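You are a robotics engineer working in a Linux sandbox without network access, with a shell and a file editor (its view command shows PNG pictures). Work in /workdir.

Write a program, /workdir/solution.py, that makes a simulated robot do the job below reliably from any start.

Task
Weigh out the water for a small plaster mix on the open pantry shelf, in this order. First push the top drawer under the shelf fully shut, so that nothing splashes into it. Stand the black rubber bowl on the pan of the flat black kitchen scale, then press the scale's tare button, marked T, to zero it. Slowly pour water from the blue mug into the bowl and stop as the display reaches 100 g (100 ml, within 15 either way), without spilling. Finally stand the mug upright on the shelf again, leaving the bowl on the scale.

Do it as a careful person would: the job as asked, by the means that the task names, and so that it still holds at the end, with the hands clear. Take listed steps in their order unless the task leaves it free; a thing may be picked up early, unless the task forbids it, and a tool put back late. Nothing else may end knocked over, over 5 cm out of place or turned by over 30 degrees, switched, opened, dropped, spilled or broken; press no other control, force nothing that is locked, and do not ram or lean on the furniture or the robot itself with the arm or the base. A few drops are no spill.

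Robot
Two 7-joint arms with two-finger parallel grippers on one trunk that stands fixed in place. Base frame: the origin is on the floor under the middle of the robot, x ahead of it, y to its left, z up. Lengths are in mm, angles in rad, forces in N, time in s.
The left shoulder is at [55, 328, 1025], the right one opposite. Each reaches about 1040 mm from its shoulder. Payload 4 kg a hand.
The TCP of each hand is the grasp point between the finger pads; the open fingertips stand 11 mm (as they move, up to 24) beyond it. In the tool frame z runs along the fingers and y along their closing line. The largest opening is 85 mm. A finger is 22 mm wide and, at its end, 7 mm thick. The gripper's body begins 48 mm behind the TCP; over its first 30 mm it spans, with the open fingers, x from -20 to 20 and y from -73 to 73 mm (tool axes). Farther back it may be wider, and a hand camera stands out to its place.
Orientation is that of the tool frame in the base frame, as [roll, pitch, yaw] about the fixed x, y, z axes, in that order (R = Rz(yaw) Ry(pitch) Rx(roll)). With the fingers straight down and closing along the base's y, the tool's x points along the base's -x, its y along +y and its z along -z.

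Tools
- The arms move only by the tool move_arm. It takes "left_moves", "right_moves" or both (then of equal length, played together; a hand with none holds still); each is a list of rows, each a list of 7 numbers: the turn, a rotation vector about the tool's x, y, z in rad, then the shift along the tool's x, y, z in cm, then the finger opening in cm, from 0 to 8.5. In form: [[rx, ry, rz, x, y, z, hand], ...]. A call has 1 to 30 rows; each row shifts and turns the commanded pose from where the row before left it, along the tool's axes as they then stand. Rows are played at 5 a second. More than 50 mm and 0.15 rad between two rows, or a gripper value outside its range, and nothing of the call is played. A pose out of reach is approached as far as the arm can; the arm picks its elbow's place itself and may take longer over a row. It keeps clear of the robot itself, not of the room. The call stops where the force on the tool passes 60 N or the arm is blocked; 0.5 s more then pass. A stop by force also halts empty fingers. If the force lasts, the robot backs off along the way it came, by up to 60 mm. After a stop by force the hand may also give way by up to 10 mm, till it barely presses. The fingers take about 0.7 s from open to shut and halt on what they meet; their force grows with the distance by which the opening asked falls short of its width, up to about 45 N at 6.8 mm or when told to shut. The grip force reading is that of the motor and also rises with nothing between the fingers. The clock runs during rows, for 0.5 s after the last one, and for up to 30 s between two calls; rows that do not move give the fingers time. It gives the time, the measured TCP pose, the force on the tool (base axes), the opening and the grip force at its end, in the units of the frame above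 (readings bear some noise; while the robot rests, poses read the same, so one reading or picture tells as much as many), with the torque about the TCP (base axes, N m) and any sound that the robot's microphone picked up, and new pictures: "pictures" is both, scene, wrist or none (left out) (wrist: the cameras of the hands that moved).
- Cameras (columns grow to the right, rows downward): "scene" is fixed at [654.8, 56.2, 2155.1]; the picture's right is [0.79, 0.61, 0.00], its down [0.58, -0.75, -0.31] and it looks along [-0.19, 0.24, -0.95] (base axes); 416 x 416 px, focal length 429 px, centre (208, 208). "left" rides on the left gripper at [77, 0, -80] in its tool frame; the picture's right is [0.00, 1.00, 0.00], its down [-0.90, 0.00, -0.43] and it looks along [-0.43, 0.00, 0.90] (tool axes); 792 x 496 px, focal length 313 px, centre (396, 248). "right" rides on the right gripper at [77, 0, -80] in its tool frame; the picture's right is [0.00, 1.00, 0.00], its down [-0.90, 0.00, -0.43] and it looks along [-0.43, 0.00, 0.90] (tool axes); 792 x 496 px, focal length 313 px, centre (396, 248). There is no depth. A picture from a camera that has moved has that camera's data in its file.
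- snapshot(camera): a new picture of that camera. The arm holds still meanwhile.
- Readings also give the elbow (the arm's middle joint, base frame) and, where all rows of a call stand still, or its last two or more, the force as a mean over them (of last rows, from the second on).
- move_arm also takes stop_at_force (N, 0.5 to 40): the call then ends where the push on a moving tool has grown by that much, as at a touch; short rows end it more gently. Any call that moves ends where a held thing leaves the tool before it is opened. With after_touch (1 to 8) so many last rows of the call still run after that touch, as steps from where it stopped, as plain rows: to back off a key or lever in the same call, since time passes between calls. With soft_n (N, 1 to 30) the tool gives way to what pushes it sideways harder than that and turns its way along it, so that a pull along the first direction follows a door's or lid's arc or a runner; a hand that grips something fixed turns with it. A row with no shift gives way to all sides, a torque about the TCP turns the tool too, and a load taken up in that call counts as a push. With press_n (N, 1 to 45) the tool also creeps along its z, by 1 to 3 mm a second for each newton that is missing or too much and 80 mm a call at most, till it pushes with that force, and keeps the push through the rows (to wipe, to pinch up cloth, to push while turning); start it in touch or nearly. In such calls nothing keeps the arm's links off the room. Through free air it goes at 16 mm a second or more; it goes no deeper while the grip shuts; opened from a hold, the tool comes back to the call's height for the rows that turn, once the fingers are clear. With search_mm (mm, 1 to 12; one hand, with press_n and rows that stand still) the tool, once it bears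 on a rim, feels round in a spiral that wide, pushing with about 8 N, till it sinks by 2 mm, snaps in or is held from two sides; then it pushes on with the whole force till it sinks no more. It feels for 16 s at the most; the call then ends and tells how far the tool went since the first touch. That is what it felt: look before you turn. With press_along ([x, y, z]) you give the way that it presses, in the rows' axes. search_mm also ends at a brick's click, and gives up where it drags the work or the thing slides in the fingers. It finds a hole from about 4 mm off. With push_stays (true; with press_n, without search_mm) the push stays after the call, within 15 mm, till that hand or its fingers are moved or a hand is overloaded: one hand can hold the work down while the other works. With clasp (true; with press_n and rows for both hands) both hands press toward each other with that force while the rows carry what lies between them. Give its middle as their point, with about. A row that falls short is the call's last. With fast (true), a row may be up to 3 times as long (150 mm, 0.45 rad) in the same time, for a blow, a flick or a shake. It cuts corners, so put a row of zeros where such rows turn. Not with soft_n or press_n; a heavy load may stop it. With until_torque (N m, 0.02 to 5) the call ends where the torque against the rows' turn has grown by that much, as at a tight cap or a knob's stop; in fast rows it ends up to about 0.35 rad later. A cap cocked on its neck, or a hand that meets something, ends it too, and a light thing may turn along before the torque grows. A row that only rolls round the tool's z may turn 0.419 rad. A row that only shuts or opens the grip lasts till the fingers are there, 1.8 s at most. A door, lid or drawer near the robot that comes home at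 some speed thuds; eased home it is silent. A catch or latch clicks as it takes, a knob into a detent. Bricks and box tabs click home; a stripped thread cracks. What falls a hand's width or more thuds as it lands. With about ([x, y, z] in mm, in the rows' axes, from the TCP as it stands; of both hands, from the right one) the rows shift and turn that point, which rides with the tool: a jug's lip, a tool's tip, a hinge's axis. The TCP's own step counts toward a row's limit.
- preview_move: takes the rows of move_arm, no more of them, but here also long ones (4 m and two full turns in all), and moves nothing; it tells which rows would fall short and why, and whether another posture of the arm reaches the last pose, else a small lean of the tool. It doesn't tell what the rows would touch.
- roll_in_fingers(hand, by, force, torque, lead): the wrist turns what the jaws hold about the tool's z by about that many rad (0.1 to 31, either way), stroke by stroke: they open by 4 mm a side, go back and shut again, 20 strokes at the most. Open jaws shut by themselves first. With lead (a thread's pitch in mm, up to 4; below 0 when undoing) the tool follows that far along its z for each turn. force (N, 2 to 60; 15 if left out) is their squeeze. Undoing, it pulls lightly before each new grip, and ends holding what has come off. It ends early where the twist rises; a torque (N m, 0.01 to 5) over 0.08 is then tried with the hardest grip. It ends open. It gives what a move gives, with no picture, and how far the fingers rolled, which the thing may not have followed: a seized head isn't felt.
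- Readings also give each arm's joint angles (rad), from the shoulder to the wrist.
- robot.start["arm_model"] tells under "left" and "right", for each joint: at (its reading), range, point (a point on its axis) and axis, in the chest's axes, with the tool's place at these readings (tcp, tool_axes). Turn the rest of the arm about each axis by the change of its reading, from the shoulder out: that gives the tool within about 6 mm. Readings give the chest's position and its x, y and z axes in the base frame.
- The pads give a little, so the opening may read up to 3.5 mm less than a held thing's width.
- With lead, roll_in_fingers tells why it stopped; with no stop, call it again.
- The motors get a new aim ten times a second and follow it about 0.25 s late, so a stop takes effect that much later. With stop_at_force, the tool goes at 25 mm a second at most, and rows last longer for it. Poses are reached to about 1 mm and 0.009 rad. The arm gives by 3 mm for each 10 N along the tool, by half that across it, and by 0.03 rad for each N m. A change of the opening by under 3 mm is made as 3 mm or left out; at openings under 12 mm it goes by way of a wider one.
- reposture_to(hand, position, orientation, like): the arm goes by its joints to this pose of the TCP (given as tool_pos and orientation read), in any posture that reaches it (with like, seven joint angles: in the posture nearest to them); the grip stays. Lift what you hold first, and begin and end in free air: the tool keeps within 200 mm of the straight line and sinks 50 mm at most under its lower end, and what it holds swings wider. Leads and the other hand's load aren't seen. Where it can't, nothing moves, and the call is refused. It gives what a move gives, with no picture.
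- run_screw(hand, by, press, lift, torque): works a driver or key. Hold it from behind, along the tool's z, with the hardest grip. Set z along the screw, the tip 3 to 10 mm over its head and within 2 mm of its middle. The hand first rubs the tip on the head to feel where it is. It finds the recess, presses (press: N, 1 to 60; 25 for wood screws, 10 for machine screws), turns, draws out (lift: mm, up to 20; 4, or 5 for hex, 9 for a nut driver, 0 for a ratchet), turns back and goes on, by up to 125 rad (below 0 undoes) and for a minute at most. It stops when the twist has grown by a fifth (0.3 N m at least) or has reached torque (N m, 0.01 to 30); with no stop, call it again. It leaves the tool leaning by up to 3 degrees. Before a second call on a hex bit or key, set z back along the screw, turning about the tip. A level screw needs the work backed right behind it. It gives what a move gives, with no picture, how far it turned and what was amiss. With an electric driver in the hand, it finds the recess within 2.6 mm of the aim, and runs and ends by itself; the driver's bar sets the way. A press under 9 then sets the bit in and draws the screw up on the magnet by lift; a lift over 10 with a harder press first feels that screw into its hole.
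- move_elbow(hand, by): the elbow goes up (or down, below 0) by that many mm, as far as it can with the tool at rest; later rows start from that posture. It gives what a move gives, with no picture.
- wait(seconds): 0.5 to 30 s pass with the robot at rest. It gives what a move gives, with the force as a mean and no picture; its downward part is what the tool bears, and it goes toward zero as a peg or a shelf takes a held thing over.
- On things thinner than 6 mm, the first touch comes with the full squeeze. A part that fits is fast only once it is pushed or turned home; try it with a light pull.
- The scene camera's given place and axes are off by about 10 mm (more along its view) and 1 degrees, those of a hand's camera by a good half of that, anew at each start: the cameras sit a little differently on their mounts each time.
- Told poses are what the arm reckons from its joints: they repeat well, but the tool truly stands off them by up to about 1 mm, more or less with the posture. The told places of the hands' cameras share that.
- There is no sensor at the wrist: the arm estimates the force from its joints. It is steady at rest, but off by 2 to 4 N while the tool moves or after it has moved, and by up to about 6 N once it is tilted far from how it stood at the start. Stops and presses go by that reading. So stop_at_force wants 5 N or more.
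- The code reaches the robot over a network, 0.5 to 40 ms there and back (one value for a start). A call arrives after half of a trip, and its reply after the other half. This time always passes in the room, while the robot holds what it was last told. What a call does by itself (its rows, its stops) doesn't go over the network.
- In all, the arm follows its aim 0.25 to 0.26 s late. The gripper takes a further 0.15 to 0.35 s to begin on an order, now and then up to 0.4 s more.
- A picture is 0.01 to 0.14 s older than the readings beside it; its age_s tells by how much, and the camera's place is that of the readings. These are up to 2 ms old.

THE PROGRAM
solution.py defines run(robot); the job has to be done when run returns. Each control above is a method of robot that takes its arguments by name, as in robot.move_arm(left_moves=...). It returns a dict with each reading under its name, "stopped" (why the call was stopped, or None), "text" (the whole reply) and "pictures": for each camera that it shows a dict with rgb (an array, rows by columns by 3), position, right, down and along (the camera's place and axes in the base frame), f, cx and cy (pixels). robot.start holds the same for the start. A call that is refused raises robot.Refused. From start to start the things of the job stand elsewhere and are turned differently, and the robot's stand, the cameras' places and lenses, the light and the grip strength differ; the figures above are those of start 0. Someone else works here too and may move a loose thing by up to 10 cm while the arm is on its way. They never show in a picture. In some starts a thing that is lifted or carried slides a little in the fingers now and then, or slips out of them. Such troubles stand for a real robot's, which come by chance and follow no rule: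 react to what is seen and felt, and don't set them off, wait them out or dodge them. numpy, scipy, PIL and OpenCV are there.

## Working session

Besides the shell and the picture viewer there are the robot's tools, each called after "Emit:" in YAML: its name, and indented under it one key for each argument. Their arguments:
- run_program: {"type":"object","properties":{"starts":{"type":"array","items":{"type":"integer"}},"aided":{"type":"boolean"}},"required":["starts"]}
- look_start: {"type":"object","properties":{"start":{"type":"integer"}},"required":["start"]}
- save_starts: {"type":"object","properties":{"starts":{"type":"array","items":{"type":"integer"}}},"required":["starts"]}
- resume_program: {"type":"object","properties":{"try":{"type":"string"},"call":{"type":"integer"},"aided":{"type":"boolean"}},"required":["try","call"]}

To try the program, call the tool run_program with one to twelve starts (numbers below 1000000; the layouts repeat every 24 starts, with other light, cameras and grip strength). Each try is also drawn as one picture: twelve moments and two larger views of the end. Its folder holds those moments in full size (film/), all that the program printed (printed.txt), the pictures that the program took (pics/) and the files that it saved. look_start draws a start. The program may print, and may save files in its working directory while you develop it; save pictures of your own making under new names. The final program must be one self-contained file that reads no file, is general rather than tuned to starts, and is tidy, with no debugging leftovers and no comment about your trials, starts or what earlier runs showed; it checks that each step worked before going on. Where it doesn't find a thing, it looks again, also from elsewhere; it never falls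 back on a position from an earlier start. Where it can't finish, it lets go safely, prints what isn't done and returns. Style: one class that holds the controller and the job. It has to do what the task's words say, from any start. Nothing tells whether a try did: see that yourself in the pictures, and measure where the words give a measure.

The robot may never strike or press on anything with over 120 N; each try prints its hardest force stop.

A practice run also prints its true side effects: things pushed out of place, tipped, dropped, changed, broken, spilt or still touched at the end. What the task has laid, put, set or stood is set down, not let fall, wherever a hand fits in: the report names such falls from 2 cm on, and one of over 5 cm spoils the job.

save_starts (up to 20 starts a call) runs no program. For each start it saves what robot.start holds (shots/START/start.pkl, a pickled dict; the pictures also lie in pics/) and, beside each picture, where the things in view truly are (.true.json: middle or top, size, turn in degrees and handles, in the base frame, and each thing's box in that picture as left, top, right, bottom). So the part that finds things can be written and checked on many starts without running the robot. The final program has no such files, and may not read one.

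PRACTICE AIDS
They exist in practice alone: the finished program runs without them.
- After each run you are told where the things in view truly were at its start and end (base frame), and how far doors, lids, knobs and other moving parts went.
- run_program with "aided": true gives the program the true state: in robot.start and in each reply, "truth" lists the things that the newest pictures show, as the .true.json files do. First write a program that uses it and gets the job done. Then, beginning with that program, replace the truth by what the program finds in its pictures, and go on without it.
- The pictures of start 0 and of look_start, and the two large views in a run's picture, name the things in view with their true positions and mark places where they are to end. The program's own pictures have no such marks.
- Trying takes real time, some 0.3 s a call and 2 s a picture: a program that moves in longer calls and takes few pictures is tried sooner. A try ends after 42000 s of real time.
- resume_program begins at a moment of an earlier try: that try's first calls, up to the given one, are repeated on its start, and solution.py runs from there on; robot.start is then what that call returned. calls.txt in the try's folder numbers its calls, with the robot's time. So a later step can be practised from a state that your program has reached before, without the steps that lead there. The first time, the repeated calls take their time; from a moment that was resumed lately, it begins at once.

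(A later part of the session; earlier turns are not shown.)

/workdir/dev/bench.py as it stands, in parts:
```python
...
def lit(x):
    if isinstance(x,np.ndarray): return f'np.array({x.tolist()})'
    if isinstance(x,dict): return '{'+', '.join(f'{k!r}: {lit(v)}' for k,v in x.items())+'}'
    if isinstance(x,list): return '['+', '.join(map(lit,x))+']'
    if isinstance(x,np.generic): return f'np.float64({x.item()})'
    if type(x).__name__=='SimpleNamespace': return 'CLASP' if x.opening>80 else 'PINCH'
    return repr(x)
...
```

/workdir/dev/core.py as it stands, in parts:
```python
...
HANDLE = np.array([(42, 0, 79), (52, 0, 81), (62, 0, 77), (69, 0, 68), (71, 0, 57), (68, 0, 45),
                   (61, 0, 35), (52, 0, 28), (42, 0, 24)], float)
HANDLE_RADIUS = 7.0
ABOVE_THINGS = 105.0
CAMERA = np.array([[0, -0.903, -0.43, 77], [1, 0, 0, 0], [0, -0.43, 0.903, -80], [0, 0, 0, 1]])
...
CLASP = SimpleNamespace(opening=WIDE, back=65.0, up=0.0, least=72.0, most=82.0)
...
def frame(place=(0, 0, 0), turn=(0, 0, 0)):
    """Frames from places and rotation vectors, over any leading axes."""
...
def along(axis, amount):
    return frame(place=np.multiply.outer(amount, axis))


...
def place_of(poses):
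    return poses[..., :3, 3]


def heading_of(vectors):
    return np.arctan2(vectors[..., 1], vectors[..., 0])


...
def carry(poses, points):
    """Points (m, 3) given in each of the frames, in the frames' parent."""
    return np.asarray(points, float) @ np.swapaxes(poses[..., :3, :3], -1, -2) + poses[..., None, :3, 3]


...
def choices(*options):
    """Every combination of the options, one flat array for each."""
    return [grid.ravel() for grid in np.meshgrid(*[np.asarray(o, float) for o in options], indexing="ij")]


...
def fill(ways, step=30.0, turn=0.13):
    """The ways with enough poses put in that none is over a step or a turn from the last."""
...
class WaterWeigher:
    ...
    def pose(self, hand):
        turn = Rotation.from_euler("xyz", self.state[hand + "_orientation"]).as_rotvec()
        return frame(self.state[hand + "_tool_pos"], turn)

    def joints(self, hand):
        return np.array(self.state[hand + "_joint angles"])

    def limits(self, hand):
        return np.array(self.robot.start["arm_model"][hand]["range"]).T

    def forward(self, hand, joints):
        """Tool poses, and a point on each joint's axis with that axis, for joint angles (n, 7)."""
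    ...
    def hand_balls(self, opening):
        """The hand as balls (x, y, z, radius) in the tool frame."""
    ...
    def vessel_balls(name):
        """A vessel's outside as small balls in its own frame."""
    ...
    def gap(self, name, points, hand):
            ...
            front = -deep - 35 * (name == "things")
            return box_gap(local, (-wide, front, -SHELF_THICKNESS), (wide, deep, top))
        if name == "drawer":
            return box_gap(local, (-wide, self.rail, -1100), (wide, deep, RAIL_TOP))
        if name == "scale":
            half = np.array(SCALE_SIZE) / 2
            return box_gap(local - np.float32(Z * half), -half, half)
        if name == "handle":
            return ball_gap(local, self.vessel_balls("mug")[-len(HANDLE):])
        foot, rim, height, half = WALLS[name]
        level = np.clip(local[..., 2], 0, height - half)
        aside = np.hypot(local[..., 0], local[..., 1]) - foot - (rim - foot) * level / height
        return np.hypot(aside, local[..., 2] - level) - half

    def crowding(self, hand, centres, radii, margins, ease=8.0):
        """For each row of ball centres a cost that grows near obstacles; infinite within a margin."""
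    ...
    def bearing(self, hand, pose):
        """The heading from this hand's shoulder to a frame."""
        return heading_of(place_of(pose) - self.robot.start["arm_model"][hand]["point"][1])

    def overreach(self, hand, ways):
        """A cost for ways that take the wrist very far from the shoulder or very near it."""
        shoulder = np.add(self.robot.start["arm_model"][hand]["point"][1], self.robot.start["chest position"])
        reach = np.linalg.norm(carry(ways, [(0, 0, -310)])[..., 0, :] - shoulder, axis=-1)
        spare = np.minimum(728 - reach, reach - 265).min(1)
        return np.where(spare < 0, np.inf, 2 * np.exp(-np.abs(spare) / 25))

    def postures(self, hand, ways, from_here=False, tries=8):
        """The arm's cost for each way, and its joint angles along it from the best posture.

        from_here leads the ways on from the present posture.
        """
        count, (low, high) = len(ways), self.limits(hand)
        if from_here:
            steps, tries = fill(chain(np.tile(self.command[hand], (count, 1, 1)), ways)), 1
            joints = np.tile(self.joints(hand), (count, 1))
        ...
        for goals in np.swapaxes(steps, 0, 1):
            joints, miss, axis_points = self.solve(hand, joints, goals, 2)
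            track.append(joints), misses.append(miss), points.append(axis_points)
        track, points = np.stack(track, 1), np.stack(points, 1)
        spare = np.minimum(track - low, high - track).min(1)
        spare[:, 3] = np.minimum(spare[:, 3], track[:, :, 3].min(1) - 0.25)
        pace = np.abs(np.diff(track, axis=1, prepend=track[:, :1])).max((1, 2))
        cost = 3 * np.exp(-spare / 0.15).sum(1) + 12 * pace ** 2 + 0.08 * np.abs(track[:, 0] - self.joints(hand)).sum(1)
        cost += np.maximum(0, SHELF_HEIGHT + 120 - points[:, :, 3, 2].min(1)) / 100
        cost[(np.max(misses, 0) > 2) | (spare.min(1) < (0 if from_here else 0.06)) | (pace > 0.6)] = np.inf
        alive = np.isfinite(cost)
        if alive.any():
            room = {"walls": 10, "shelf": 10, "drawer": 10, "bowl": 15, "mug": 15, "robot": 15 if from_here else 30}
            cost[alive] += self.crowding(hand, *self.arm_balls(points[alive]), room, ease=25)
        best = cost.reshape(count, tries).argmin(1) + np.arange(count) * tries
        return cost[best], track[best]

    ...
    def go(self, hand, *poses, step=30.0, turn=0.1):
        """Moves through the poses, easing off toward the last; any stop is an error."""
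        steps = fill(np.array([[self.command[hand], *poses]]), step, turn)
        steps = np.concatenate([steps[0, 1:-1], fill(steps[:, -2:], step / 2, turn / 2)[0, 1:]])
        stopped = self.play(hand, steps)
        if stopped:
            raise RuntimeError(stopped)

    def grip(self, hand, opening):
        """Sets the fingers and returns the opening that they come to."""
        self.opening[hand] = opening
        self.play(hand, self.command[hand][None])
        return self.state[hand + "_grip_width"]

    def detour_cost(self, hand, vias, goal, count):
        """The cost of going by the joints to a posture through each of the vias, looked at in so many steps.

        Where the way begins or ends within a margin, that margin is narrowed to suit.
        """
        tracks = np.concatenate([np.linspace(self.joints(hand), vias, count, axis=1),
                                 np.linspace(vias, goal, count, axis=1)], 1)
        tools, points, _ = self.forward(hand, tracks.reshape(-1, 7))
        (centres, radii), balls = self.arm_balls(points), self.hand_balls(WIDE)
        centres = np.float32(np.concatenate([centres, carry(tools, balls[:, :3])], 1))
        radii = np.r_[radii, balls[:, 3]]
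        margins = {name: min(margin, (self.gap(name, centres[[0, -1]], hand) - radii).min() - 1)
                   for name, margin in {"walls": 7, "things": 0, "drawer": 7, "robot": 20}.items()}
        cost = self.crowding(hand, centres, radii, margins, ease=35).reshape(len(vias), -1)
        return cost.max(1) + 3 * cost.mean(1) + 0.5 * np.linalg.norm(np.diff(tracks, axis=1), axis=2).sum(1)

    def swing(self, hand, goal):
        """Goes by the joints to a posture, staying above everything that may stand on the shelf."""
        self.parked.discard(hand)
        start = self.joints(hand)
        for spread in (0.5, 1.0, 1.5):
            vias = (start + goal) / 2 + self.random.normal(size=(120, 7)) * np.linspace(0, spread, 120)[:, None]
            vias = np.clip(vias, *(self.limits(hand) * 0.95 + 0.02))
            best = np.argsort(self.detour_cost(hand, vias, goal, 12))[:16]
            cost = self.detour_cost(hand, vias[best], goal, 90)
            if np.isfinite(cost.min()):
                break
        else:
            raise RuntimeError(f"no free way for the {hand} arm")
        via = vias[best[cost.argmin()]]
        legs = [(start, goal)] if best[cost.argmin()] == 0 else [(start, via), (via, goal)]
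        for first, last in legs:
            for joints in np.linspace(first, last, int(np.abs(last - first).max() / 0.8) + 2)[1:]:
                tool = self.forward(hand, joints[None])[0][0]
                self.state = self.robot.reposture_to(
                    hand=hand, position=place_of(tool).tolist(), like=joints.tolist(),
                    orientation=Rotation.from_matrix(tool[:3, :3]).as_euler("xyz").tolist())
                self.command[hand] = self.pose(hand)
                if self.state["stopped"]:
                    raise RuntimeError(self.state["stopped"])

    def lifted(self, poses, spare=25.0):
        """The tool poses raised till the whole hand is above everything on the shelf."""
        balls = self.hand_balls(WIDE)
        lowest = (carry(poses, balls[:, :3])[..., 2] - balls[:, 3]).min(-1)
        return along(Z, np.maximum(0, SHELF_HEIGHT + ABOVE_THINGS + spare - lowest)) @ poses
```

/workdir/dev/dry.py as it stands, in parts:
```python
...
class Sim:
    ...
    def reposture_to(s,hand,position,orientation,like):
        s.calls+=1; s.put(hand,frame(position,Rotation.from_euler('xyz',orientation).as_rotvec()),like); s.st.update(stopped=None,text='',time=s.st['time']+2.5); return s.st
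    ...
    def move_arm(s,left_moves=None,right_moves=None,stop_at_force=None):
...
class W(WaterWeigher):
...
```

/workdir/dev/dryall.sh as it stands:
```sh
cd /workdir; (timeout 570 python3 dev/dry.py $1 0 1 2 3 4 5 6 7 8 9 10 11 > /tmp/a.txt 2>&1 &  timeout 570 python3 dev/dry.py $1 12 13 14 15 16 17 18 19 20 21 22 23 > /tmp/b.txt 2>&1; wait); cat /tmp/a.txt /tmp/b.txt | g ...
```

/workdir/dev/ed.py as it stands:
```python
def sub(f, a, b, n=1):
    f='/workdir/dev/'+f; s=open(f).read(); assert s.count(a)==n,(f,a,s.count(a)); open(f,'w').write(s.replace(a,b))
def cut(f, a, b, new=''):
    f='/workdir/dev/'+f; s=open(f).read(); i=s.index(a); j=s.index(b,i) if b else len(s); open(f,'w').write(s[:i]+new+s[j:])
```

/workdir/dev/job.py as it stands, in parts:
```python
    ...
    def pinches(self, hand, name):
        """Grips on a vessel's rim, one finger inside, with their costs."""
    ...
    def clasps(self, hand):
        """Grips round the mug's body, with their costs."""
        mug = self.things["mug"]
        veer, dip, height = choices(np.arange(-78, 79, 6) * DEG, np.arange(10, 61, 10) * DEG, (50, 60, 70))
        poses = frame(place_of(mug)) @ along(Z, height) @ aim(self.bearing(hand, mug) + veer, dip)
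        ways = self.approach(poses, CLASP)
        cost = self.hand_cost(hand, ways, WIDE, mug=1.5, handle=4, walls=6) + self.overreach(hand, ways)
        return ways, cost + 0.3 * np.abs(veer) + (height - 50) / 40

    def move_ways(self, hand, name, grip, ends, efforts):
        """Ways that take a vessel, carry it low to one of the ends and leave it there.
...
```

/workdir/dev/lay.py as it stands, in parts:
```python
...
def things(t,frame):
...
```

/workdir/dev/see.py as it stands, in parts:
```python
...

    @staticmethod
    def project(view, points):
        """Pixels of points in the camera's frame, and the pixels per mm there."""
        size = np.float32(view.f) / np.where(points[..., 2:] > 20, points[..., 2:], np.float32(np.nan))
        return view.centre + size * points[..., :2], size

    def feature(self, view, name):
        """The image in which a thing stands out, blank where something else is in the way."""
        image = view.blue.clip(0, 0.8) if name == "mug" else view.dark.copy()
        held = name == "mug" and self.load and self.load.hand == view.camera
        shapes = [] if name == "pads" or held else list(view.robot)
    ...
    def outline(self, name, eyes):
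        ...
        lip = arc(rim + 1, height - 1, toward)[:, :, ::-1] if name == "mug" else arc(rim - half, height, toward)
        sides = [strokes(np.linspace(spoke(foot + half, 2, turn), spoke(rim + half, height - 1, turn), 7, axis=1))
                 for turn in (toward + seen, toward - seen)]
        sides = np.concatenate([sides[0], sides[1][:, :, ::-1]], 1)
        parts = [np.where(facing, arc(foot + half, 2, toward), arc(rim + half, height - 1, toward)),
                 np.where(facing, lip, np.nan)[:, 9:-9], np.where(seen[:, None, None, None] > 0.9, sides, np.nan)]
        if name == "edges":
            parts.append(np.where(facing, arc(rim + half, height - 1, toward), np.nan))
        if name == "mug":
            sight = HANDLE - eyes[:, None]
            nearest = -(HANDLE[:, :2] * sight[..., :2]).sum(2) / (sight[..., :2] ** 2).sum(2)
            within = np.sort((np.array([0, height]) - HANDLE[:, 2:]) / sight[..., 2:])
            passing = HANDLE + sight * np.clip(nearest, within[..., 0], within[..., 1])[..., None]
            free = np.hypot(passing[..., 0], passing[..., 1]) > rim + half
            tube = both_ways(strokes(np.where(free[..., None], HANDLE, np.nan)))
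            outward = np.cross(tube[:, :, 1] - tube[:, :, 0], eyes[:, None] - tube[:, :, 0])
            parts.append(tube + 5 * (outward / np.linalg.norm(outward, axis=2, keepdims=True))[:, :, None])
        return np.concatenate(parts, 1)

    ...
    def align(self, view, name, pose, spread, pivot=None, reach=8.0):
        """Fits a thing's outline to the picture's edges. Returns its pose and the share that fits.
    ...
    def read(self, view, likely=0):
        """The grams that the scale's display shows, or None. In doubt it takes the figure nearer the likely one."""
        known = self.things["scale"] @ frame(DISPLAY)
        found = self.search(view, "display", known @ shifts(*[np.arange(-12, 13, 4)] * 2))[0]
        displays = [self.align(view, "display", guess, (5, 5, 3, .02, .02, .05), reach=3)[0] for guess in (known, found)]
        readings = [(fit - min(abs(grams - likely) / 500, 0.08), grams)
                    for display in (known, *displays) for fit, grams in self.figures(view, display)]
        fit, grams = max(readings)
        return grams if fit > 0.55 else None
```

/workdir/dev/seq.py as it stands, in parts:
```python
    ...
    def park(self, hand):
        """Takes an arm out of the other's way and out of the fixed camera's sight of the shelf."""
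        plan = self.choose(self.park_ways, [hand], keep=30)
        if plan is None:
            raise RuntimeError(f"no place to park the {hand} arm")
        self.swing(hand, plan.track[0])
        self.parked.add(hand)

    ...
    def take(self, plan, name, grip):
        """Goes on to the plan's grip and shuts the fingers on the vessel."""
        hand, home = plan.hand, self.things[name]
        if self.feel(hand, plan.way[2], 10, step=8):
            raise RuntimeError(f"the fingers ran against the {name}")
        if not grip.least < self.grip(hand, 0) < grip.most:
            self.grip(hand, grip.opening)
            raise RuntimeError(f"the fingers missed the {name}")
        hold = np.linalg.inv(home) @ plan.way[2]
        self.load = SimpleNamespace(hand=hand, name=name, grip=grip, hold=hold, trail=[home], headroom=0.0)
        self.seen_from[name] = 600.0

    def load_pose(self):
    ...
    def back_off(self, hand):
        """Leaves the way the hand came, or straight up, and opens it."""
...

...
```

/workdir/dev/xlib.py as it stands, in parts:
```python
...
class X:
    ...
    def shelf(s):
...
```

```bash
cd /workdir; python3 - <<'E'
exec(open('/workdir/dev/ed.py').read())
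sub('see.py','abs(grams - likely) / 500, 0.08','abs(grams - likely) / 1000, 0.08')
sub('see.py','''        displays = [self.align(view, "display", guess, (5, 5, 3, .02, .02, .05), reach=3)[0] for guess in (known, found)]
''','''        fitted = [self.align(view, "display", guess, (5, 5, 3, .02, .02, .05), reach=3)[0] for guess in (known, found)]
''')
sub('see.py','(known, *displays)','(known, *fitted)')
sub('core.py','''HANDLE_RADIUS = 7.0
''','''# The handle as balls (x, y, z, radius), with its loop filled: a finger in there would hook the mug.
HANDLE_BALLS = np.insert(np.vstack([HANDLE, [(46, 0, 68), (57, 0, 64), (46, 0, 54), (57, 0, 50), (46, 0, 39)]]), 3, 7, 1)
''')
sub('core.py','''        if name == "mug":
            balls = np.vstack([balls, np.column_stack([HANDLE, np.full(len(HANDLE), HANDLE_RADIUS)])])
        return balls
''','''        return np.vstack([balls, HANDLE_BALLS]) if name == "mug" else balls
''')
sub('core.py','''self.vessel_balls("mug")[-len(HANDLE):]''','HANDLE_BALLS')
sub('core.py','''    def postures(self''','''    @staticmethod
    def strain(points):
        """A cost for postures that the arm may decline: the hand high or far back, the elbow low or folded."""
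        upper, line = (points[..., k, :] - points[..., 1, :] for k in (3, 5))
        reach = np.linalg.norm(line, axis=-1)
        elbow = upper[..., 2] - (upper * line).sum(-1) * line[..., 2] / reach ** 2
        spare = np.min([1540 - points[..., 5:, 2].max(-1), line[..., 0], elbow + 10, reach - 265], 0)
        return 2 * np.exp(-spare / 25)

    def postures(self''')
sub('core.py','''.min(1)) / 100
''','''.min(1)) / 100 + self.strain(points).max(1)
''')
sub('core.py','''        cost = self.crowding(hand, centres, radii, margins, ease=35).reshape(len(vias), -1)
''','''        cost = (self.crowding(hand, centres, radii, margins, ease=35) + self.strain(points)).reshape(len(vias), -1)
''')
cut('core.py','''    def swing(self''','''    def lifted(''','''    def detour(self, hand, goal):
        """Postures that lead to the goal by the joints, staying above everything that may stand on the shelf."""
        start = self.joints(hand)
        for spread in (0.5, 1.0, 1.5):
            vias = (start + goal) / 2 + self.random.normal(size=(120, 7)) * np.linspace(0, spread, 120)[:, None]
            vias = np.clip(vias, *(self.limits(hand) * 0.95 + 0.02))
            best = np.argsort(self.detour_cost(hand, vias, goal, 12))[:16]
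            cost = self.detour_cost(hand, vias[best], goal, 90)
            if np.isfinite(cost.min()):
                via = vias[best[cost.argmin()]]
                legs = [(start, goal)] if best[cost.argmin()] == 0 else [(start, via), (via, goal)]
                return np.vstack([np.linspace(a, b, int(np.abs(b - a).max() / 0.8) + 2)[1:] for a, b in legs])
        raise RuntimeError(f"no free way for the {hand} arm")

    def assume(self, hand, joints):
        """Goes to a posture close by. Tells whether the arm took it."""
        tool = self.forward(hand, joints[None])[0][0]
        try:
            self.state = self.robot.reposture_to(
                hand=hand, position=place_of(tool).tolist(), like=joints.tolist(),
                orientation=Rotation.from_matrix(tool[:3, :3]).as_euler("xyz").tolist())
        except self.robot.Refused:
            return False
        self.command[hand] = self.pose(hand)
        if self.state["stopped"]:
            raise RuntimeError(self.state["stopped"])
        return np.abs(self.joints(hand) - joints).max() < 0.5

    def swing(self, hand, goal):
        """Goes by the joints to a posture, planning anew if the arm leaves the planned way."""
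        self.parked.discard(hand)
        if not any(all(self.assume(hand, joints) for joints in self.detour(hand, goal)) for _ in range(3)):
            raise RuntimeError(f"the {hand} arm does not come to its posture")

''')
sub('job.py','mug=1.5, handle=4, walls=6','mug=1.5, handle=5, walls=6')
E
awk 'length>120{print FILENAME": "FNR}' dev/core.py dev/see.py dev/job.py dev/seq.py; cat dev/dry.py | head -80; time sh dev/dryall.sh
```

```text
dev/core.py: 36
# kinematic dry run with true poses: dry.py [-v] [-m] starts
exec(open('/workdir/dev/v0.py').read())
V='-v' in sys.argv; MOVE='-m' in sys.argv; FAR='-f' in sys.argv
class Refused(Exception): pass
class Sim:
    Refused=Refused
    def __init__(s,i):
        s.start=pickle.load(open(f'/workdir/shots/{i}/start.pkl','rb')); s.st=dict(s.start); s.T=lay.things(lay.truth(i),frame); s.held=None; s.g=0; s.tare=0; s.calls=0; s.minw=999; s.minr=999
        s.k=WaterWeigher(s); s.cmd={h:s.k.pose(h) for h in HANDS}; s.k.things=s.T; s.k.wall_doubt=0; s.k.rail=-325
        s.onset=np.random.default_rng(i).uniform(30,62)
        s.moved=not MOVE; s.rng=np.random.default_rng(i+int(time.time()))
    def put(s,h,T,q):
        s.st=dict(s.st); s.st[h+'_tool_pos']=T[:3,3]; s.st[h+'_orientation']=Rotation.from_matrix(T[:3,:3]).as_euler('xyz'); s.st[h+'_joint angles']=q; s.cmd[h]=T; s.k.state=s.st
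        if s.held and s.held[0]==h: s.T[s.held[1]]=T@s.held[2]
        c,r=s.k.arm_balls(s.k.forward(h,np.array(q)[None])[1]); b=s.k.hand_balls(s.st[h+'_grip_width']); c=np.vstack([c[0],carry(T,b[:,:3])]); r=np.r_[r,b[:,3]]
        s.minw=min(s.minw,(s.k.gap('walls',np.float32(c),h)-r).min()); g=(s.k.gap('robot',np.float32(c),h)-r).min()
        if g<min(s.minr,10):
            import inspect; s.where=h+str([f.function for f in inspect.stack()][2:7])
        s.minr=min(s.minr,g)
    def reposture_to(s,hand,position,orientation,like):
        s.calls+=1; s.put(hand,frame(position,Rotation.from_euler('xyz',orientation).as_rotvec()),like); s.st.update(stopped=None,text='',time=s.st['time']+2.5); return s.st
    def wait(s,seconds): s.st=dict(s.st); s.st['time']+=seconds; return s.st
    def move_arm(s,left_moves=None,right_moves=None,stop_at_force=None):
        s.calls+=1; h='left' if left_moves else 'right'; rows=np.array(left_moves or right_moves); stop=None; text=''
        assert len(rows)<=30 and np.linalg.norm(rows[:,:3],axis=1).max()<=.15 and np.linalg.norm(rows[:,3:6],axis=1).max()<=5
        for r in rows:
            T=s.cmd[h]@frame(r[3:6]*10,r[:3]); q,miss,_=s.k.solve(h,np.array(s.st[h+'_joint angles'])[None],T[None],4)
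            if miss[0]>8: text='out of reach'; break
            s.put(h,T,q[0]); s.st['time']+=.2
            if stop_at_force:
                tip=carry(T,[(x,y,s.k.fingertip(0)) for x in(-10,10) for y in (-6,6)]); l=carry(np.linalg.inv(s.T['bay']),tip)
                if l[:,2].max()<-40 and l[:,1].max()>RAIL_SHUT: stop=text='click'; s.k.rail=RAIL_SHUT
                if s.held and s.T[s.held[1]][2,3]<s.k.settled(s.held[1],s.T[s.held[1]][None])[0][2,3]+1: stop=text='touch'
                if not s.held and s.st[h+'_grip_width']==0 and np.abs(tip-carry(s.T['scale'],[BUTTON])).max(1).min()<9 and tip[:,2].min()<1054: stop=text='click'; s.tare=60
                if stop: break
        w=rows[-1,6]*10
        if w>0: s.held=None if s.held and s.held[0]==h else s.held
        elif not s.held and s.st[h+'_grip_width']>0:
            for n,rad,wd in (('mug',0,78.4),('mug',37.5,3.),('bowl',57,5.6)):
                l=carry(np.linalg.inv(s.T[n]),[place_of(s.cmd[h])])[0]
                if abs(np.hypot(*l[:2])-rad)<8 and l[2]<90: s.held=(h,n,np.linalg.inv(s.cmd[h])@s.T[n],wd)
        s.st=dict(s.st); s.st[h+'_grip_width']=s.held[3] if s.held and s.held[0]==h else w
        tilt=np.degrees(np.arccos(min(1,s.T['mug'][2,2]))); s.g=max(s.g,int((tilt-s.onset)*5.5))
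        s.st.update(stopped=stop,text=text); s.st['time']+=.5; return s.st
class W(WaterWeigher):
    def view(s,c,p): return SimpleNamespace(camera=c)
    def look(s,c,settle=True): return SimpleNamespace(camera=c)
    def calibrate(s,v): pass
    def remount(s,*a): pass
    def find_bay(s,v): return s.robot.T['bay']@(frame(np.r_[s.random.normal(size=2)*12,0]) if 'bay' not in s.things else np.eye(4))
    def bound_drawer(s,v): s.rail=max(s.rail,-340)
    def locate(s,v,n,*a):
        r=s.robot
        if not r.moved and s.tared and v.camera!='scene' and n=='mug' and s.step=='pour':
            r.moved=True
            for _ in range(100):
                a=r.rng.uniform(0,7); T=frame(r.rng.uniform(40,100)*np.array([np.cos(a),np.sin(a),0]))@r.T['mug']; l=carry(np.linalg.inv(r.T['bay']),[place_of(T)])[0]
                if -444<l[0] and -200<l[1]<180 and s.gap('scale',np.float32(carry(T,[(0,0,5),(60,0,5)])),'left').min()>55: r.T['mug']=T; s.log.append(f'moved {l[:2].round()}'); break
        s.things[n]=s.settled(n,r.T[n][None])[0] if not (s.load and s.load.name==n) else r.T[n]; return True
    def gauge(s): return 0.0
    def align(s,v,n,p,*a,**k): return p,1
    def read(s,v,*a): return s.robot.g+60-s.robot.tare
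    depth=0
    def choose(s,f,*a,**k):
        n=getattr(f,'func',f).__name__[:4]+('P' if getattr(f,'keywords',{}).get('grip') is PINCH else '')
        if n not in('look','park','watc'): s.step=n
        if n=='watc': n+='2' if f.keywords['from_here'] else ''
        t=time.time(); s.depth+=1; p=super().choose(f,*a,**k); s.depth-=1
        if not s.depth and n not in ('park','look'): s.log.append(f"{n}:"+(f'{p.hand[0]}{p.cost:.1f}' if p else 'NONE')+(f'@{p.settings[0]:.0f}' if p and n[:4]=='watc' else '')+(f'({time.time()-t:.0f}s)' if time.time()-t>4 else ''))
        return p
for i in [int(a) for a in sys.argv[1:] if a[0]!='-']:
    r=Sim(i); w=W(r); w.log=[]; t0=time.time(); print('=====',i); w.run()
    print(' '.join(w.log),f"| setbacks {w.setbacks} calls {r.calls} t {r.st['time']:.0f} wall {r.minw:.0f} robot {r.minr:.0f} cpu {time.time()-t0:.0f}",r.__dict__.get('where',''),flush=True)

 0  pour:l6.9(5s) pour:l6.6(4s) watc:r3.6@230 carr:l5.4 | setbacks 0 calls 125 t 241 wall 79 robot 75 cpu 17  
 1  pour:l12.0 pour:l11.6 watc:r3.7@230 carr:l4.9 | setbacks 0 calls 131 t 255 wall 70 robot 65 cpu 8  
 2  pour:l8.6 pour:l8.0 watc:r6.0@350 carr:l7.1 watc2:r4.3@230 | setbacks 0 calls 135 t 263 wall 41 robot 40 cpu 11  
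 3  pour:l7.1 pour:l6.5 watc:r3.5@230 carr:l5.1 | setbacks 0 calls 126 t 249 wall 16 robot 21 cpu 10  
 4  pour:r13.4 pour:r13.1 watc:l7.8@430 carr:r6.6 watc2:l5.2@280 | setbacks 0 calls 140 t 272 wall 24 robot 31 cpu 10  
 5  pour:l10.0 pour:l9.6 watc:r4.2@280 carr:l7.0 | setbacks 0 calls 140 t 271 wall 13 robot 67 cpu 9  
 6  pour:l12.7 pour:l12.0 watc:r4.4@280 carr:l7.7 | setbacks 0 calls 137 t 268 wall 22 robot 66 cpu 7  
 7  pour:l7.9 pour:l7.5 watc:r3.4@230 carr:l4.7 | setbacks 0 calls 136 t 269 wall 28 robot 55 cpu 9  
 8  pour:l14.8 pour:l14.5 watc:r4.1@280 carr:l5.3 | setbacks 0 calls 132 t 257 wall 20 robot 32 cpu 7  
 9  pour:r10.4 pour:r10.1 watc:l6.3@350 carr:r6.3 watc2:l3.9@230 | setbacks 0 calls 138 t 265 wall 28 robot 46 cpu 10  
 10  pour:NONE mug_:l7.3 mug_:l8.0(6s) pour:l12.9 pour:l12.3 watc:r4.0@280 carr:l7.3 | setbacks 0 calls 168 t 321 wall 30 robot 72 cpu 15  
 11  pour:l14.1 pour:l14.0 watc:r3.7@230 carr:l4.6 | setbacks 0 calls 126 t 249 wall 41 robot 62 cpu 8  
 12      13 setback: no way to the mug not done: pour 100 g of water  pour:NONE mug_:NONE mug_P:NONE pour:NONE mug_:NONE mug_P:NONE pour:NONE mug_:NONE mug_P:NONE pour:NONE mug_:NONE mug_P:NONE pour:NONE mug_:NONE mug_P:NONE pour:NONE mug_:NONE mug_P:NONE pour:NONE mug_:NONE mug_P:NONE pour:NONE mug_:NONE mug_P:NONE pour:NONE mu
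 13  pour:l6.8 pour:l6.4 watc:r4.0@280 carr:l6.1 | setbacks 0 calls 139 t 269 wall 52 robot 37 cpu 12  
 14  pour:l8.5 pour:l8.2 watc:r3.6@230 carr:l6.6 | setbacks 0 calls 142 t 272 wall 23 robot 63 cpu 9  
 15  pour:r11.6 pour:r11.3 watc:l7.3@430 carr:r7.3 watc2:l3.9@230 | setbacks 0 calls 122 t 230 wall 82 robot 48 cpu 8  
 16  pour:r13.9 pour:r13.5 watc:l4.5@280 carr:r7.8 | setbacks 0 calls 133 t 256 wall 32 robot 58 cpu 8  
 17  pour:l8.0 pour:l7.8 watc:r3.4@230 carr:l5.1 | setbacks 0 calls 136 t 264 wall 65 robot 67 cpu 12  
 18  pour:l12.3 pour:l11.9 watc:r4.2@280 carr:l7.1 | setbacks 0 calls 128 t 249 wall 19 robot 72 cpu 8  
 19  pour:NONE mug_:l7.9 mug_:l7.5 pour:l14.4 pour:l13.6 watc:r4.1@280 carr:l6.6 | setbacks 0 calls 161 t 309 wall 5 robot 25 cpu 10  
 20  pour:NONE mug_:l10.3 mug_:l10.0 pour:l12.3 pour:l12.1 watc:r4.0@280 carr:l4.6 | setbacks 0 calls 144 t 268 wall 18 robot 74 cpu 9  
 21  pour:l11.6 pour:l11.4 watc:r4.2@280 carr:l7.9 | setbacks 0 calls 129 t 247 wall 50 robot 63 cpu 8  
 22  pour:l7.8 pour:l7.5 watc:r4.0@280 carr:l5.2 | setbacks 0 calls 126 t 242 wall 64 robot 70 cpu 11  
 23  pour:l6.5 pour:l6.2 watc:r3.4@230 carr:l6.4 | setbacks 0 calls 124 t 244 wall 77 robot 68 cpu 13  
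real	2m1.156s
user	3m50.821s
sys	0m3.881s
```

```bash
cd /workdir; cat > dev/t14.py <<'E'
exec(open('/workdir/dev/dry.py').read().split("for i in [int(a)")[0])
i=12; r=Sim(i); w=W(r); w.log=[]; w.things=dict(r.T); w.wall_doubt=0; w.rail=RAIL_SHUT
w.things['bowl']=w.things['scale']@frame(PAN)
for h in HANDS: w.park(h)
mug=w.things['mug']; print((np.linalg.inv(w.things['bay'])@mug)[:3,3], np.degrees(heading_of(mug[:3,0])), np.degrees(w.bearing('left',mug)))
ways,cost=w.pinches('left','mug'); veer,dip,side=choices(np.arange(-60, 61, 15), np.arange(30, 81, 10), (-1, 1))
print('pinch',np.isfinite(cost).sum(),[(veer[k],dip[k],side[k],round(cost[k],1)) for k in np.argsort(cost)[:np.isfinite(cost).sum()]])
print('reach ok',np.isfinite(w.overreach('left',ways)).sum())
ok=np.isfinite(w.overreach('left',ways))
b=w.hand_balls(PINCH.opening); C=np.float32(carry(fill(ways,10),b[:,:3]))
for k in np.flatnonzero(ok&(dip<55)):
    print(veer[k],dip[k],side[k],{n:round(float((w.gap(n,C[k],'left')-b[:,3]).min()),1) for n in ('walls','mug','handle','bowl')})
ways,cost=w.clasps('left'); veer,dip,hh=choices(np.arange(-78, 79, 6), np.arange(10, 61, 10), (50, 60, 70))
print('clasp',np.isfinite(cost).sum(),[(veer[k],dip[k],hh[k],round(cost[k],1)) for k in np.argsort(cost)[:np.isfinite(cost).sum()]])
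b=w.hand_balls(WIDE); C=np.float32(carry(fill(ways,10),b[:,:3])); R=w.overreach('left',ways)
for k in np.flatnonzero((veer>20)&(veer<60)&(dip<25)):
    print(veer[k],dip[k],hh[k],round(R[k],1),{n:round(float((w.gap(n,C[k],'left')-b[:,3]).min()),1) for n in ('walls','mug','handle','bowl','shelf')})
E
python3 dev/t14.py 2>&1 | sed 's/np.float64//g'
```

```text
[-427.3   75.1    0. ] 112.0 5.109442448702406
pinch 0 []
reach ok 20
-45.0 30.0 -1.0 {'walls': -138.5, 'mug': -8.4, 'handle': 9.3, 'bowl': 164.3}
-30.0 30.0 -1.0 {'walls': -80.5, 'mug': -8.4, 'handle': 16.1, 'bowl': 147.0}
-30.0 30.0 1.0 {'walls': -136.7, 'mug': -8.4, 'handle': 7.3, 'bowl': 217.7}
-30.0 40.0 -1.0 {'walls': -67.8, 'mug': -3.8, 'handle': 19.7, 'bowl': 149.0}
-15.0 30.0 -1.0 {'walls': 1.1, 'mug': -8.4, 'handle': 23.7, 'bowl': 126.3}
-15.0 30.0 1.0 {'walls': -72.8, 'mug': -8.4, 'handle': 4.1, 'bowl': 198.3}
-15.0 40.0 -1.0 {'walls': 7.7, 'mug': -3.8, 'handle': 26.1, 'bowl': 131.7}
-15.0 40.0 1.0 {'walls': -66.2, 'mug': -3.8, 'handle': 8.8, 'bowl': 202.0}
0.0 30.0 -1.0 {'walls': 57.7, 'mug': -8.4, 'handle': 31.3, 'bowl': 115.9}
0.0 30.0 1.0 {'walls': -17.0, 'mug': -8.4, 'handle': -1.4, 'bowl': 180.9}
0.0 40.0 -1.0 {'walls': 56.9, 'mug': -3.8, 'handle': 32.8, 'bowl': 124.3}
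0.0 40.0 1.0 {'walls': -17.8, 'mug': -3.8, 'handle': -0.1, 'bowl': 186.9}
15.0 30.0 -1.0 {'walls': 76.4, 'mug': -8.4, 'handle': 38.7, 'bowl': 107.8}
15.0 30.0 1.0 {'walls': 5.9, 'mug': -8.4, 'handle': -10.0, 'bowl': 163.1}
15.0 40.0 -1.0 {'walls': 73.2, 'mug': -3.8, 'handle': 39.4, 'bowl': 121.8}
15.0 40.0 1.0 {'walls': 2.8, 'mug': -3.8, 'handle': -10.2, 'bowl': 175.2}
30.0 30.0 -1.0 {'walls': 82.6, 'mug': -8.4, 'handle': 41.3, 'bowl': 88.4}
30.0 30.0 1.0 {'walls': 21.3, 'mug': -8.4, 'handle': -2.2, 'bowl': 131.7}
30.0 40.0 1.0 {'walls': 21.1, 'mug': -3.8, 'handle': -4.3, 'bowl': 155.2}
45.0 30.0 1.0 {'walls': 29.2, 'mug': -8.4, 'handle': 6.7, 'bowl': 100.9}
clasp 2 [((48.0), (20.0), (60.0), (6.2)), ((48.0), (20.0), (50.0), (6.6))]
24.0 10.0 50.0 0.0 {'walls': 31.1, 'mug': 3.5, 'handle': -8.0, 'bowl': 51.2, 'shelf': 6.3}
24.0 10.0 60.0 0.0 {'walls': 31.1, 'mug': 3.5, 'handle': -8.7, 'bowl': 54.0, 'shelf': 16.3}
24.0 10.0 70.0 0.0 {'walls': 31.1, 'mug': 3.5, 'handle': -4.8, 'bowl': 57.6, 'shelf': 26.3}
24.0 20.0 50.0 0.0 {'walls': 30.7, 'mug': 3.5, 'handle': -8.3, 'bowl': 70.2, 'shelf': 25.3}
24.0 20.0 60.0 0.1 {'walls': 30.7, 'mug': 3.5, 'handle': -7.6, 'bowl': 76.4, 'shelf': 35.3}
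24.0 20.0 70.0 0.1 {'walls': 30.7, 'mug': 3.5, 'handle': -4.3, 'bowl': 83.0, 'shelf': 45.3}
30.0 10.0 50.0 0.0 {'walls': 34.0, 'mug': 3.5, 'handle': -7.7, 'bowl': 22.1, 'shelf': 6.3}
30.0 10.0 60.0 0.0 {'walls': 34.0, 'mug': 3.5, 'handle': -7.3, 'bowl': 25.8, 'shelf': 16.3}
30.0 10.0 70.0 0.0 {'walls': 34.0, 'mug': 3.5, 'handle': -4.3, 'bowl': 30.5, 'shelf': 26.3}
30.0 20.0 50.0 0.1 {'walls': 33.5, 'mug': 3.5, 'handle': -8.8, 'bowl': 47.9, 'shelf': 25.3}
30.0 20.0 60.0 0.1 {'walls': 33.5, 'mug': 3.5, 'handle': -6.6, 'bowl': 55.2, 'shelf': 35.3}
30.0 20.0 70.0 0.1 {'walls': 33.5, 'mug': 3.5, 'handle': -4.4, 'bowl': 62.9, 'shelf': 45.3}
36.0 10.0 50.0 0.1 {'walls': 36.3, 'mug': 3.5, 'handle': -3.2, 'bowl': -6.0, 'shelf': 6.3}
36.0 10.0 60.0 0.1 {'walls': 36.3, 'mug': 3.5, 'handle': -3.1, 'bowl': -0.5, 'shelf': 16.3}
36.0 10.0 70.0 0.1 {'walls': 36.3, 'mug': 3.5, 'handle': -1.6, 'bowl': 6.0, 'shelf': 26.3}
36.0 20.0 50.0 0.2 {'walls': 35.8, 'mug': 3.5, 'handle': -4.2, 'bowl': 29.5, 'shelf': 25.3}
36.0 20.0 60.0 0.3 {'walls': 35.8, 'mug': 3.5, 'handle': -3.2, 'bowl': 38.2, 'shelf': 35.3}
36.0 20.0 70.0 0.3 {'walls': 35.8, 'mug': 3.5, 'handle': -1.8, 'bowl': 47.1, 'shelf': 45.3}
42.0 10.0 50.0 0.3 {'walls': 39.1, 'mug': 3.5, 'handle': 1.5, 'bowl': -29.4, 'shelf': 6.3}
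42.0 10.0 60.0 0.3 {'walls': 39.1, 'mug': 3.5, 'handle': 1.6, 'bowl': -20.8, 'shelf': 16.3}
42.0 10.0 70.0 0.4 {'walls': 39.1, 'mug': 3.5, 'handle': 2.3, 'bowl': -11.6, 'shelf': 26.3}
42.0 20.0 50.0 0.6 {'walls': 38.5, 'mug': 3.5, 'handle': 0.6, 'bowl': 18.2, 'shelf': 25.3}
42.0 20.0 60.0 0.7 {'walls': 38.5, 'mug': 3.5, 'handle': 1.2, 'bowl': 28.0, 'shelf': 35.3}
42.0 20.0 70.0 0.8 {'walls': 38.5, 'mug': 3.5, 'handle': 2.1, 'bowl': 37.8, 'shelf': 45.3}
48.0 10.0 50.0 1.0 {'walls': 42.3, 'mug': 3.5, 'handle': 6.3, 'bowl': -32.2, 'shelf': 6.3}
48.0 10.0 60.0 1.0 {'walls': 42.3, 'mug': 3.5, 'handle': 6.4, 'bowl': -22.9, 'shelf': 16.3}
48.0 10.0 70.0 1.1 {'walls': 42.3, 'mug': 3.5, 'handle': 6.5, 'bowl': -13.4, 'shelf': 26.3}
48.0 20.0 50.0 1.8 {'walls': 41.6, 'mug': 3.5, 'handle': 5.4, 'bowl': 16.5, 'shelf': 25.3}
48.0 20.0 60.0 2.0 {'walls': 41.6, 'mug': 3.5, 'handle': 5.9, 'bowl': 26.1, 'shelf': 35.3}
48.0 20.0 70.0 inf {'walls': 41.6, 'mug': 3.5, 'handle': 6.2, 'bowl': 35.4, 'shelf': 45.3}
54.0 10.0 50.0 inf {'walls': 45.9, 'mug': 3.5, 'handle': 11.0, 'bowl': -27.8, 'shelf': 6.3}
54.0 10.0 60.0 inf {'walls': 45.9, 'mug': 3.5, 'handle': 11.1, 'bowl': -17.8, 'shelf': 16.3}
54.0 10.0 70.0 inf {'walls': 45.9, 'mug': 3.5, 'handle': 10.8, 'bowl': -8.1, 'shelf': 26.3}
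54.0 20.0 50.0 inf {'walls': 45.1, 'mug': 3.5, 'handle': 10.2, 'bowl': 13.7, 'shelf': 25.3}
54.0 20.0 60.0 inf {'walls': 45.1, 'mug': 3.5, 'handle': 10.5, 'bowl': 23.1, 'shelf': 35.3}
54.0 20.0 70.0 inf {'walls': 45.1, 'mug': 3.5, 'handle': 10.5, 'bowl': 32.5, 'shelf': 45.3}
```

```bash
cd /workdir; cat > solution.py <<'E'
import numpy as np
from scipy.spatial.transform import Rotation
def run(robot):
    def show(tag, s):
        print(tag, s["left_tool_pos"], s["left_ft_force"], s["left_grip_width"])
    down = Rotation.from_euler("xyz", robot.start["left_orientation"]).inv().apply([0, 0, -1.0])
    show("open", robot.move_arm(left_moves=[[0, 0, 0, 0, 0, 0, 8.5]], pictures="wrist"))
    a = np.array([0, 0, -1.2]) + 0.5 * down
    b = np.array([0, 0, -6.5]) - a
    show("level", robot.move_arm(left_moves=[[0, 0, 0, *a, 8.5]], pictures="wrist"))
    for k in range(4):
        show(k, robot.move_arm(left_moves=[[0, 0, 0, *(b / 4), 8.5]], pictures="wrist"))
E
```

```text
(no output)
```

Emit:
resume_program:
  try: "025_start84"
  call: 202

```text
start 84: the program ran to its end; ended at 325 s after 6 calls; force stops 0; side effects: none; picture: runs/028_start84/film.png
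truly, at the start (base frame, mm): top pantry drawer middle [768.0, -35.0, 805.0], slid to 100.0 (shut 0.0, open 430.0); rubber bowl middle [779.0, -268.0, 1064.0], turned -80.0 degrees; kitchen scale pan top [778.0, 142.0, 1052.0], turned -90.0 degrees; mug middle [911.0, 423.0, 1081.0], turned 112.0 degrees; pantry shelf top [846.0, -21.0, 1034.0], turned -90.0 degrees; kitchen scale middle [760.0, 142.0, 1043.0], turned -90.0 degrees
truly, at the end (base frame, mm): rubber bowl middle [780.0, 144.0, 1082.0], turned -65.0 degrees; kitchen scale pan top [778.0, 142.0, 1052.0], turned -90.0 degrees; kitchen scale tare button middle [674.0, 87.0, 1053.0], slid to -0.0 (shut 0.0, open 2.0); mug middle [907.0, 424.0, 1081.0], turned 116.0 degrees; pantry shelf top [846.0, -21.0, 1034.0], turned -90.0 degrees; kitchen scale middle [760.0, 142.0, 1043.0], turned -90.0 degrees
truly, parts that move: top pantry drawer slides from 0 (shut) to 430 (open) mm: 100 at the start, 100 to 100 on the way, 100 at the end; kitchen scale tare button slides from 0 (shut) to 2 (open) mm: -0 at the start, -0 to -0 on the way, -0 at the end
open [918.9, 405.7, 1093.5] [-1.6, 3.3, -5.9] 85.1
level [909.1, 399.6, 1093.0] [-1.0, 2.6, -1.8] 85.1
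0 [899.1, 391.7, 1099.3] [-0.9, 3.3, -2.8] 85.1
1 [888.7, 385.1, 1104.7] [0.2, 2.6, -2.3] 85.1
2 [878.1, 378.7, 1111.0] [-0.2, 2.2, -1.1] 85.1
3 [868.9, 370.7, 1115.2] [-1.6, 2.1, -3.5] 85.1
```

```bash
cd /workdir; python3 - <<'E'
exec(open('/workdir/dev/ed.py').read())
cut('core.py','# The handle as balls','ABOVE_THINGS','HANDLE_BALLS = np.insert(HANDLE, 3, 7, axis=1)\n')
sub('job.py','''mug=1.5, handle=5, walls=6) + self.overreach(hand, ways)
        return ways, cost + 0.3 * np.abs(veer) + (height - 50) / 40
''','''mug=1.5, handle=4, walls=6) + self.overreach(hand, ways)
        in_loop = np.abs(np.cos(heading_of(poses[:, :3, 2]) - heading_of(mug[:3, 0]))) < 0.4
        return ways, cost + 0.3 * np.abs(veer) + (height - 50) / 40 + 3 * in_loop
''')
sub('job.py','''"""Grips round the mug's body, with their costs."""''','''"""Grips round the mug's body, with their costs. A fingertip in the handle's loop is a last resort."""''')
sub('seq.py','''        self.grip(hand, grip.opening)
        self.back_off(hand)
''','''        self.grip(hand, grip.opening)
        if grip is CLASP:
            # A finger that rose at once could hook the handle.
            self.go(hand, along(Z, -5) @ self.command[hand] @ along(Z, -12))
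        self.back_off(hand)
''')
E
grep -n "HANDLE" dev/core.py dev/see.py dev/job.py dev/seq.py | cut -c1-150; sh dev/dryall.sh | cut -c1-200
```

```text
dev/core.py:33:HANDLE = np.array([(42, 0, 79), (52, 0, 81), (62, 0, 77), (69, 0, 68), (71, 0, 57), (68, 0, 45),
dev/core.py:35:HANDLE_BALLS = np.insert(HANDLE, 3, 7, axis=1)
dev/core.py:309:        return np.vstack([balls, HANDLE_BALLS]) if name == "mug" else balls
dev/core.py:359:            return ball_gap(local, HANDLE_BALLS)
dev/see.py:88:            sight = HANDLE - eyes[:, None]
dev/see.py:89:            nearest = -(HANDLE[:, :2] * sight[..., :2]).sum(2) / (sight[..., :2] ** 2).sum(2)
dev/see.py:90:            within = np.sort((np.array([0, height]) - HANDLE[:, 2:]) / sight[..., 2:])
dev/see.py:91:            passing = HANDLE + sight * np.clip(nearest, within[..., 0], within[..., 1])[..., None]
dev/see.py:93:            tube = both_ways(strokes(np.where(free[..., None], HANDLE, np.nan)))

 0  pour:l6.9(5s) pour:l6.7 watc:r3.5@230 carr:l6.2 | setbacks 0 calls 127 t 244 wall 79 robot 68 cpu 15  
 1  pour:l11.9 pour:l11.7 watc:r3.9@230 carr:l4.9 | setbacks 0 calls 130 t 250 wall 70 robot 65 cpu 8  
 2  pour:l7.5 pour:l7.0 watc:r3.8@280 carr:l6.2 | setbacks 0 calls 138 t 268 wall 17 robot 40 cpu 10  
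 3  pour:l7.1 pour:l6.5 watc:r3.5@230 carr:l5.1 | setbacks 0 calls 128 t 252 wall 27 robot 49 cpu 10  
 4  pour:r13.0 pour:r12.7 watc:l10.0@430 carr:r5.4 watc2:l4.8@230 | setbacks 0 calls 144 t 282 wall 20 robot 53 cpu 10  
 5  pour:l8.5 pour:l8.3 watc:r4.4@280 carr:l7.0 | setbacks 0 calls 142 t 277 wall 12 robot 81 cpu 10  
 6  pour:l11.7 pour:l11.5 watc:r4.4@280 carr:l7.6 | setbacks 0 calls 136 t 263 wall 7 robot 21 cpu 8  
 7  pour:l7.5 pour:l7.2 watc:r3.3@230 carr:l4.7 | setbacks 0 calls 137 t 270 wall 30 robot 55 cpu 9  
 8  pour:l14.2 pour:l14.0 watc:r4.1@280 carr:l5.3 | setbacks 0 calls 134 t 260 wall 20 robot 32 cpu 7  
 9  pour:r9.9 pour:r9.7 watc:l5.5@350 carr:r7.3 watc2:l3.5@230 | setbacks 0 calls 139 t 266 wall 28 robot 67 cpu 10  
 10  pour:NONE mug_:l7.2 mug_:l7.2 pour:l12.1 pour:l11.4 watc:r3.9@280 carr:l6.9 | setbacks 0 calls 165 t 311 wall 22 robot 34 cpu 10  
 11  pour:l14.4 pour:l14.1 watc:r4.1@280 carr:l6.6 | setbacks 0 calls 125 t 245 wall 77 robot 57 cpu 7  
 12  pour:l14.9 pour:l14.5 watc:r3.7@230 carr:l8.1 | setbacks 0 calls 129 t 250 wall 36 robot 67 cpu 8  
 13  pour:l6.7 pour:l6.1 watc:r4.2@280 carr:l7.1 | setbacks 0 calls 143 t 278 wall 32 robot 75 cpu 12  
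 14  pour:l8.5 pour:l8.2 watc:r3.7@230 carr:l6.6 | setbacks 0 calls 143 t 272 wall 23 robot 63 cpu 8  
 15  pour:r11.3 pour:r11.1 watc:l7.1@430 carr:r7.3 watc2:l4.0@280 | setbacks 0 calls 124 t 233 wall 82 robot 54 cpu 9  
 16  pour:r13.6 pour:r13.1 watc:l4.5@280 carr:r7.9 | setbacks 0 calls 135 t 259 wall 27 robot 48 cpu 8  
 17  pour:l7.9 pour:l7.6 watc:r3.5@230 carr:l5.1 | setbacks 0 calls 136 t 262 wall 65 robot 64 cpu 11  
 18  pour:l12.1 pour:l11.4 watc:r4.0@280 carr:l7.1 | setbacks 0 calls 127 t 244 wall 19 robot 50 cpu 9  
 19  pour:l14.2 pour:l13.9 watc:r4.0@280 carr:l6.9 | setbacks 0 calls 134 t 258 wall 5 robot 59 cpu 8  
 20  pour:l14.8 pour:l14.6 watc:r4.0@280 carr:l5.6 | setbacks 0 calls 127 t 244 wall 47 robot 80 cpu 7  
 21  pour:l11.4 pour:l11.2 watc:r4.2@280 carr:l7.9 | setbacks 0 calls 133 t 255 wall 50 robot 63 cpu 8  
 22  pour:l7.9 pour:l7.7 watc:r3.9@280 carr:l5.3 | setbacks 0 calls 126 t 241 wall 64 robot 70 cpu 11  
 23  pour:l6.4 pour:l6.1 watc:r3.4@230 carr:l6.4 | setbacks 0 calls 125 t 244 wall 95 robot 68 cpu 12  
```

```bash
cd /workdir; sh dev/dryall.sh -m | cut -c1-260
```

```text
 0  pour:l6.9(5s) moved [ -72. -141.] pour:l6.6(4s) watc:r3.5@230 carr:l5.0 | setbacks 0 calls 128 t 245 wall 79 robot 75 cpu 16  
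 1  pour:l11.9 moved [-234. -109.] pour:l13.5 watc:r4.4@280 carr:l6.4 | setbacks 0 calls 130 t 253 wall 66 robot 70 cpu 8  
 2  pour:l7.5 moved [-293. -185.] pour:l7.8 watc:r3.8@280 carr:l7.5 | setbacks 0 calls 134 t 257 wall 36 robot 40 cpu 10  
 3  pour:l7.1 moved [-444. -109.] pour:l13.6 watc:r4.3@280 carr:l7.1 | setbacks 0 calls 128 t 255 wall 16 robot 75 cpu 10  
 4  pour:r13.0 moved [-23. -94.] pour:r12.0 watc:l10.0@430 carr:r5.4 watc2:l5.2@280 | setbacks 0 calls 145 t 282 wall 24 robot 71 cpu 10  
 5 setback: no free way for the left arm  pour:l8.5 moved [-444.   27.] pour:l15.2 watc:r4.4@280 carr:l8.1 | setbacks 1 calls 148 t 289 wall 8 robot 53 cpu 10  
 6  pour:l11.7 moved [-272.  178.] pour:l12.0 watc:r4.4@280 carr:l7.6 | setbacks 0 calls 136 t 267 wall 15 robot 61 cpu 8  
 7 setback: no free way for the right arm  pour:l7.5 moved [-356.   -6.] pour:l7.1 watc:r3.5@230 carr:l4.8 | setbacks 1 calls 138 t 269 wall 38 robot 57 cpu 10  
 8 setback: can't close in on the mug from here setback: no free way for the right arm  pour:l14.2 moved [-114.  129.] pour:NONE pour:NONE mug_:l10.8 mug_:l10.8 pour:l11.4 pour:l11.1 watc:r4.4@230 pour:r11.5 pour:r11.9 watc:l6.8@430 carr:r7.8 watc2:l4.3@230 | 
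 9  pour:r9.9 moved [-37. -49.] pour:r10.6 watc:l6.1@350 carr:r7.3 watc2:l3.5@230 | setbacks 0 calls 140 t 271 wall 28 robot 50 cpu 10  
 10  pour:NONE mug_:l7.2 mug_:l7.2 moved [-435.   74.] mug_:l10.2(5s) pour:l12.0 pour:l11.4 watc:r3.9@280 carr:l6.9 | setbacks 0 calls 169 t 318 wall 5 robot 62 cpu 16  
 11  pour:l14.4 moved [-360.  -97.] pour:l14.3 watc:r4.1@280 carr:l6.6 | setbacks 0 calls 125 t 246 wall 47 robot 57 cpu 8  
 12 setback: the left arm fell short of its way  pour:l14.9 moved [-394.  101.] pour:l17.5 watc:r3.7@230 carr:l7.6 pour:l15.1 pour:l14.5 watc:r4.1@280 carr:l7.5 | setbacks 1 calls 170 t 324 wall 28 robot 76 cpu 12  
 13  pour:l6.7 moved [-217. -102.] pour:l6.2 watc:r3.6@280 carr:l6.0 | setbacks 0 calls 140 t 268 wall 43 robot 75 cpu 12  
 14  pour:l8.5 moved [-247.  110.] pour:l8.4 watc:r3.7@230 carr:l6.9 | setbacks 0 calls 143 t 276 wall 23 robot 65 cpu 8  
 15  pour:r11.3 moved [-157.  130.] pour:r11.4 watc:l6.8@430 carr:r8.1 watc2:l3.8@230 | setbacks 0 calls 125 t 235 wall 82 robot 69 cpu 8  
 16  pour:r13.6 moved [-99. -24.] pour:r11.5 watc:l5.7@350 carr:r7.9 watc2:l4.0@230 | setbacks 0 calls 134 t 256 wall 27 robot 49 cpu 9  
 17 setback: can't close in on the mug from here      12 setback: no way to the mug not done: pour 100 g of water  pour:l7.9 moved [-439. -164.] pour:NONE pour:NONE mug_:NONE mug_P:NONE pour:NONE mug_:NONE mug_P:NONE pour:NONE mug_:NONE mug_P:NONE pour:NONE mu
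 18  pour:l12.1 moved [-384.   49.] pour:l11.4 watc:r4.3@280 carr:l7.0 | setbacks 0 calls 129 t 248 wall 24 robot 72 cpu 8  
 19  pour:l14.2 moved [-186.  103.] pour:l17.2 watc:r4.2@280 carr:l7.4 | setbacks 0 calls 137 t 271 wall 5 robot 45 cpu 8  
 20 setback: can't close in on the mug from here      12 setback: no way to the mug not done: pour 100 g of water  pour:l14.8 moved [-379.  116.] pour:NONE pour:NONE mug_:NONE mug_P:NONE pour:NONE mug_:NONE mug_P:NONE pour:NONE mug_:NONE mug_P:NONE pour:NONE m
 21  pour:l11.4 moved [-356.   -6.] pour:l10.6 watc:r4.3@280 carr:l7.3 | setbacks 0 calls 132 t 251 wall 42 robot 63 cpu 9  
 22  pour:l7.9 moved [-383. -172.] pour:l7.6 watc:r3.9@280 carr:l5.2 | setbacks 0 calls 127 t 245 wall 64 robot 70 cpu 11  
 23  pour:l6.4 moved [-181.  145.] pour:l6.3 watc:r3.3@230 carr:l6.7 | setbacks 0 calls 126 t 242 wall 58 robot 75 cpu 12  
```

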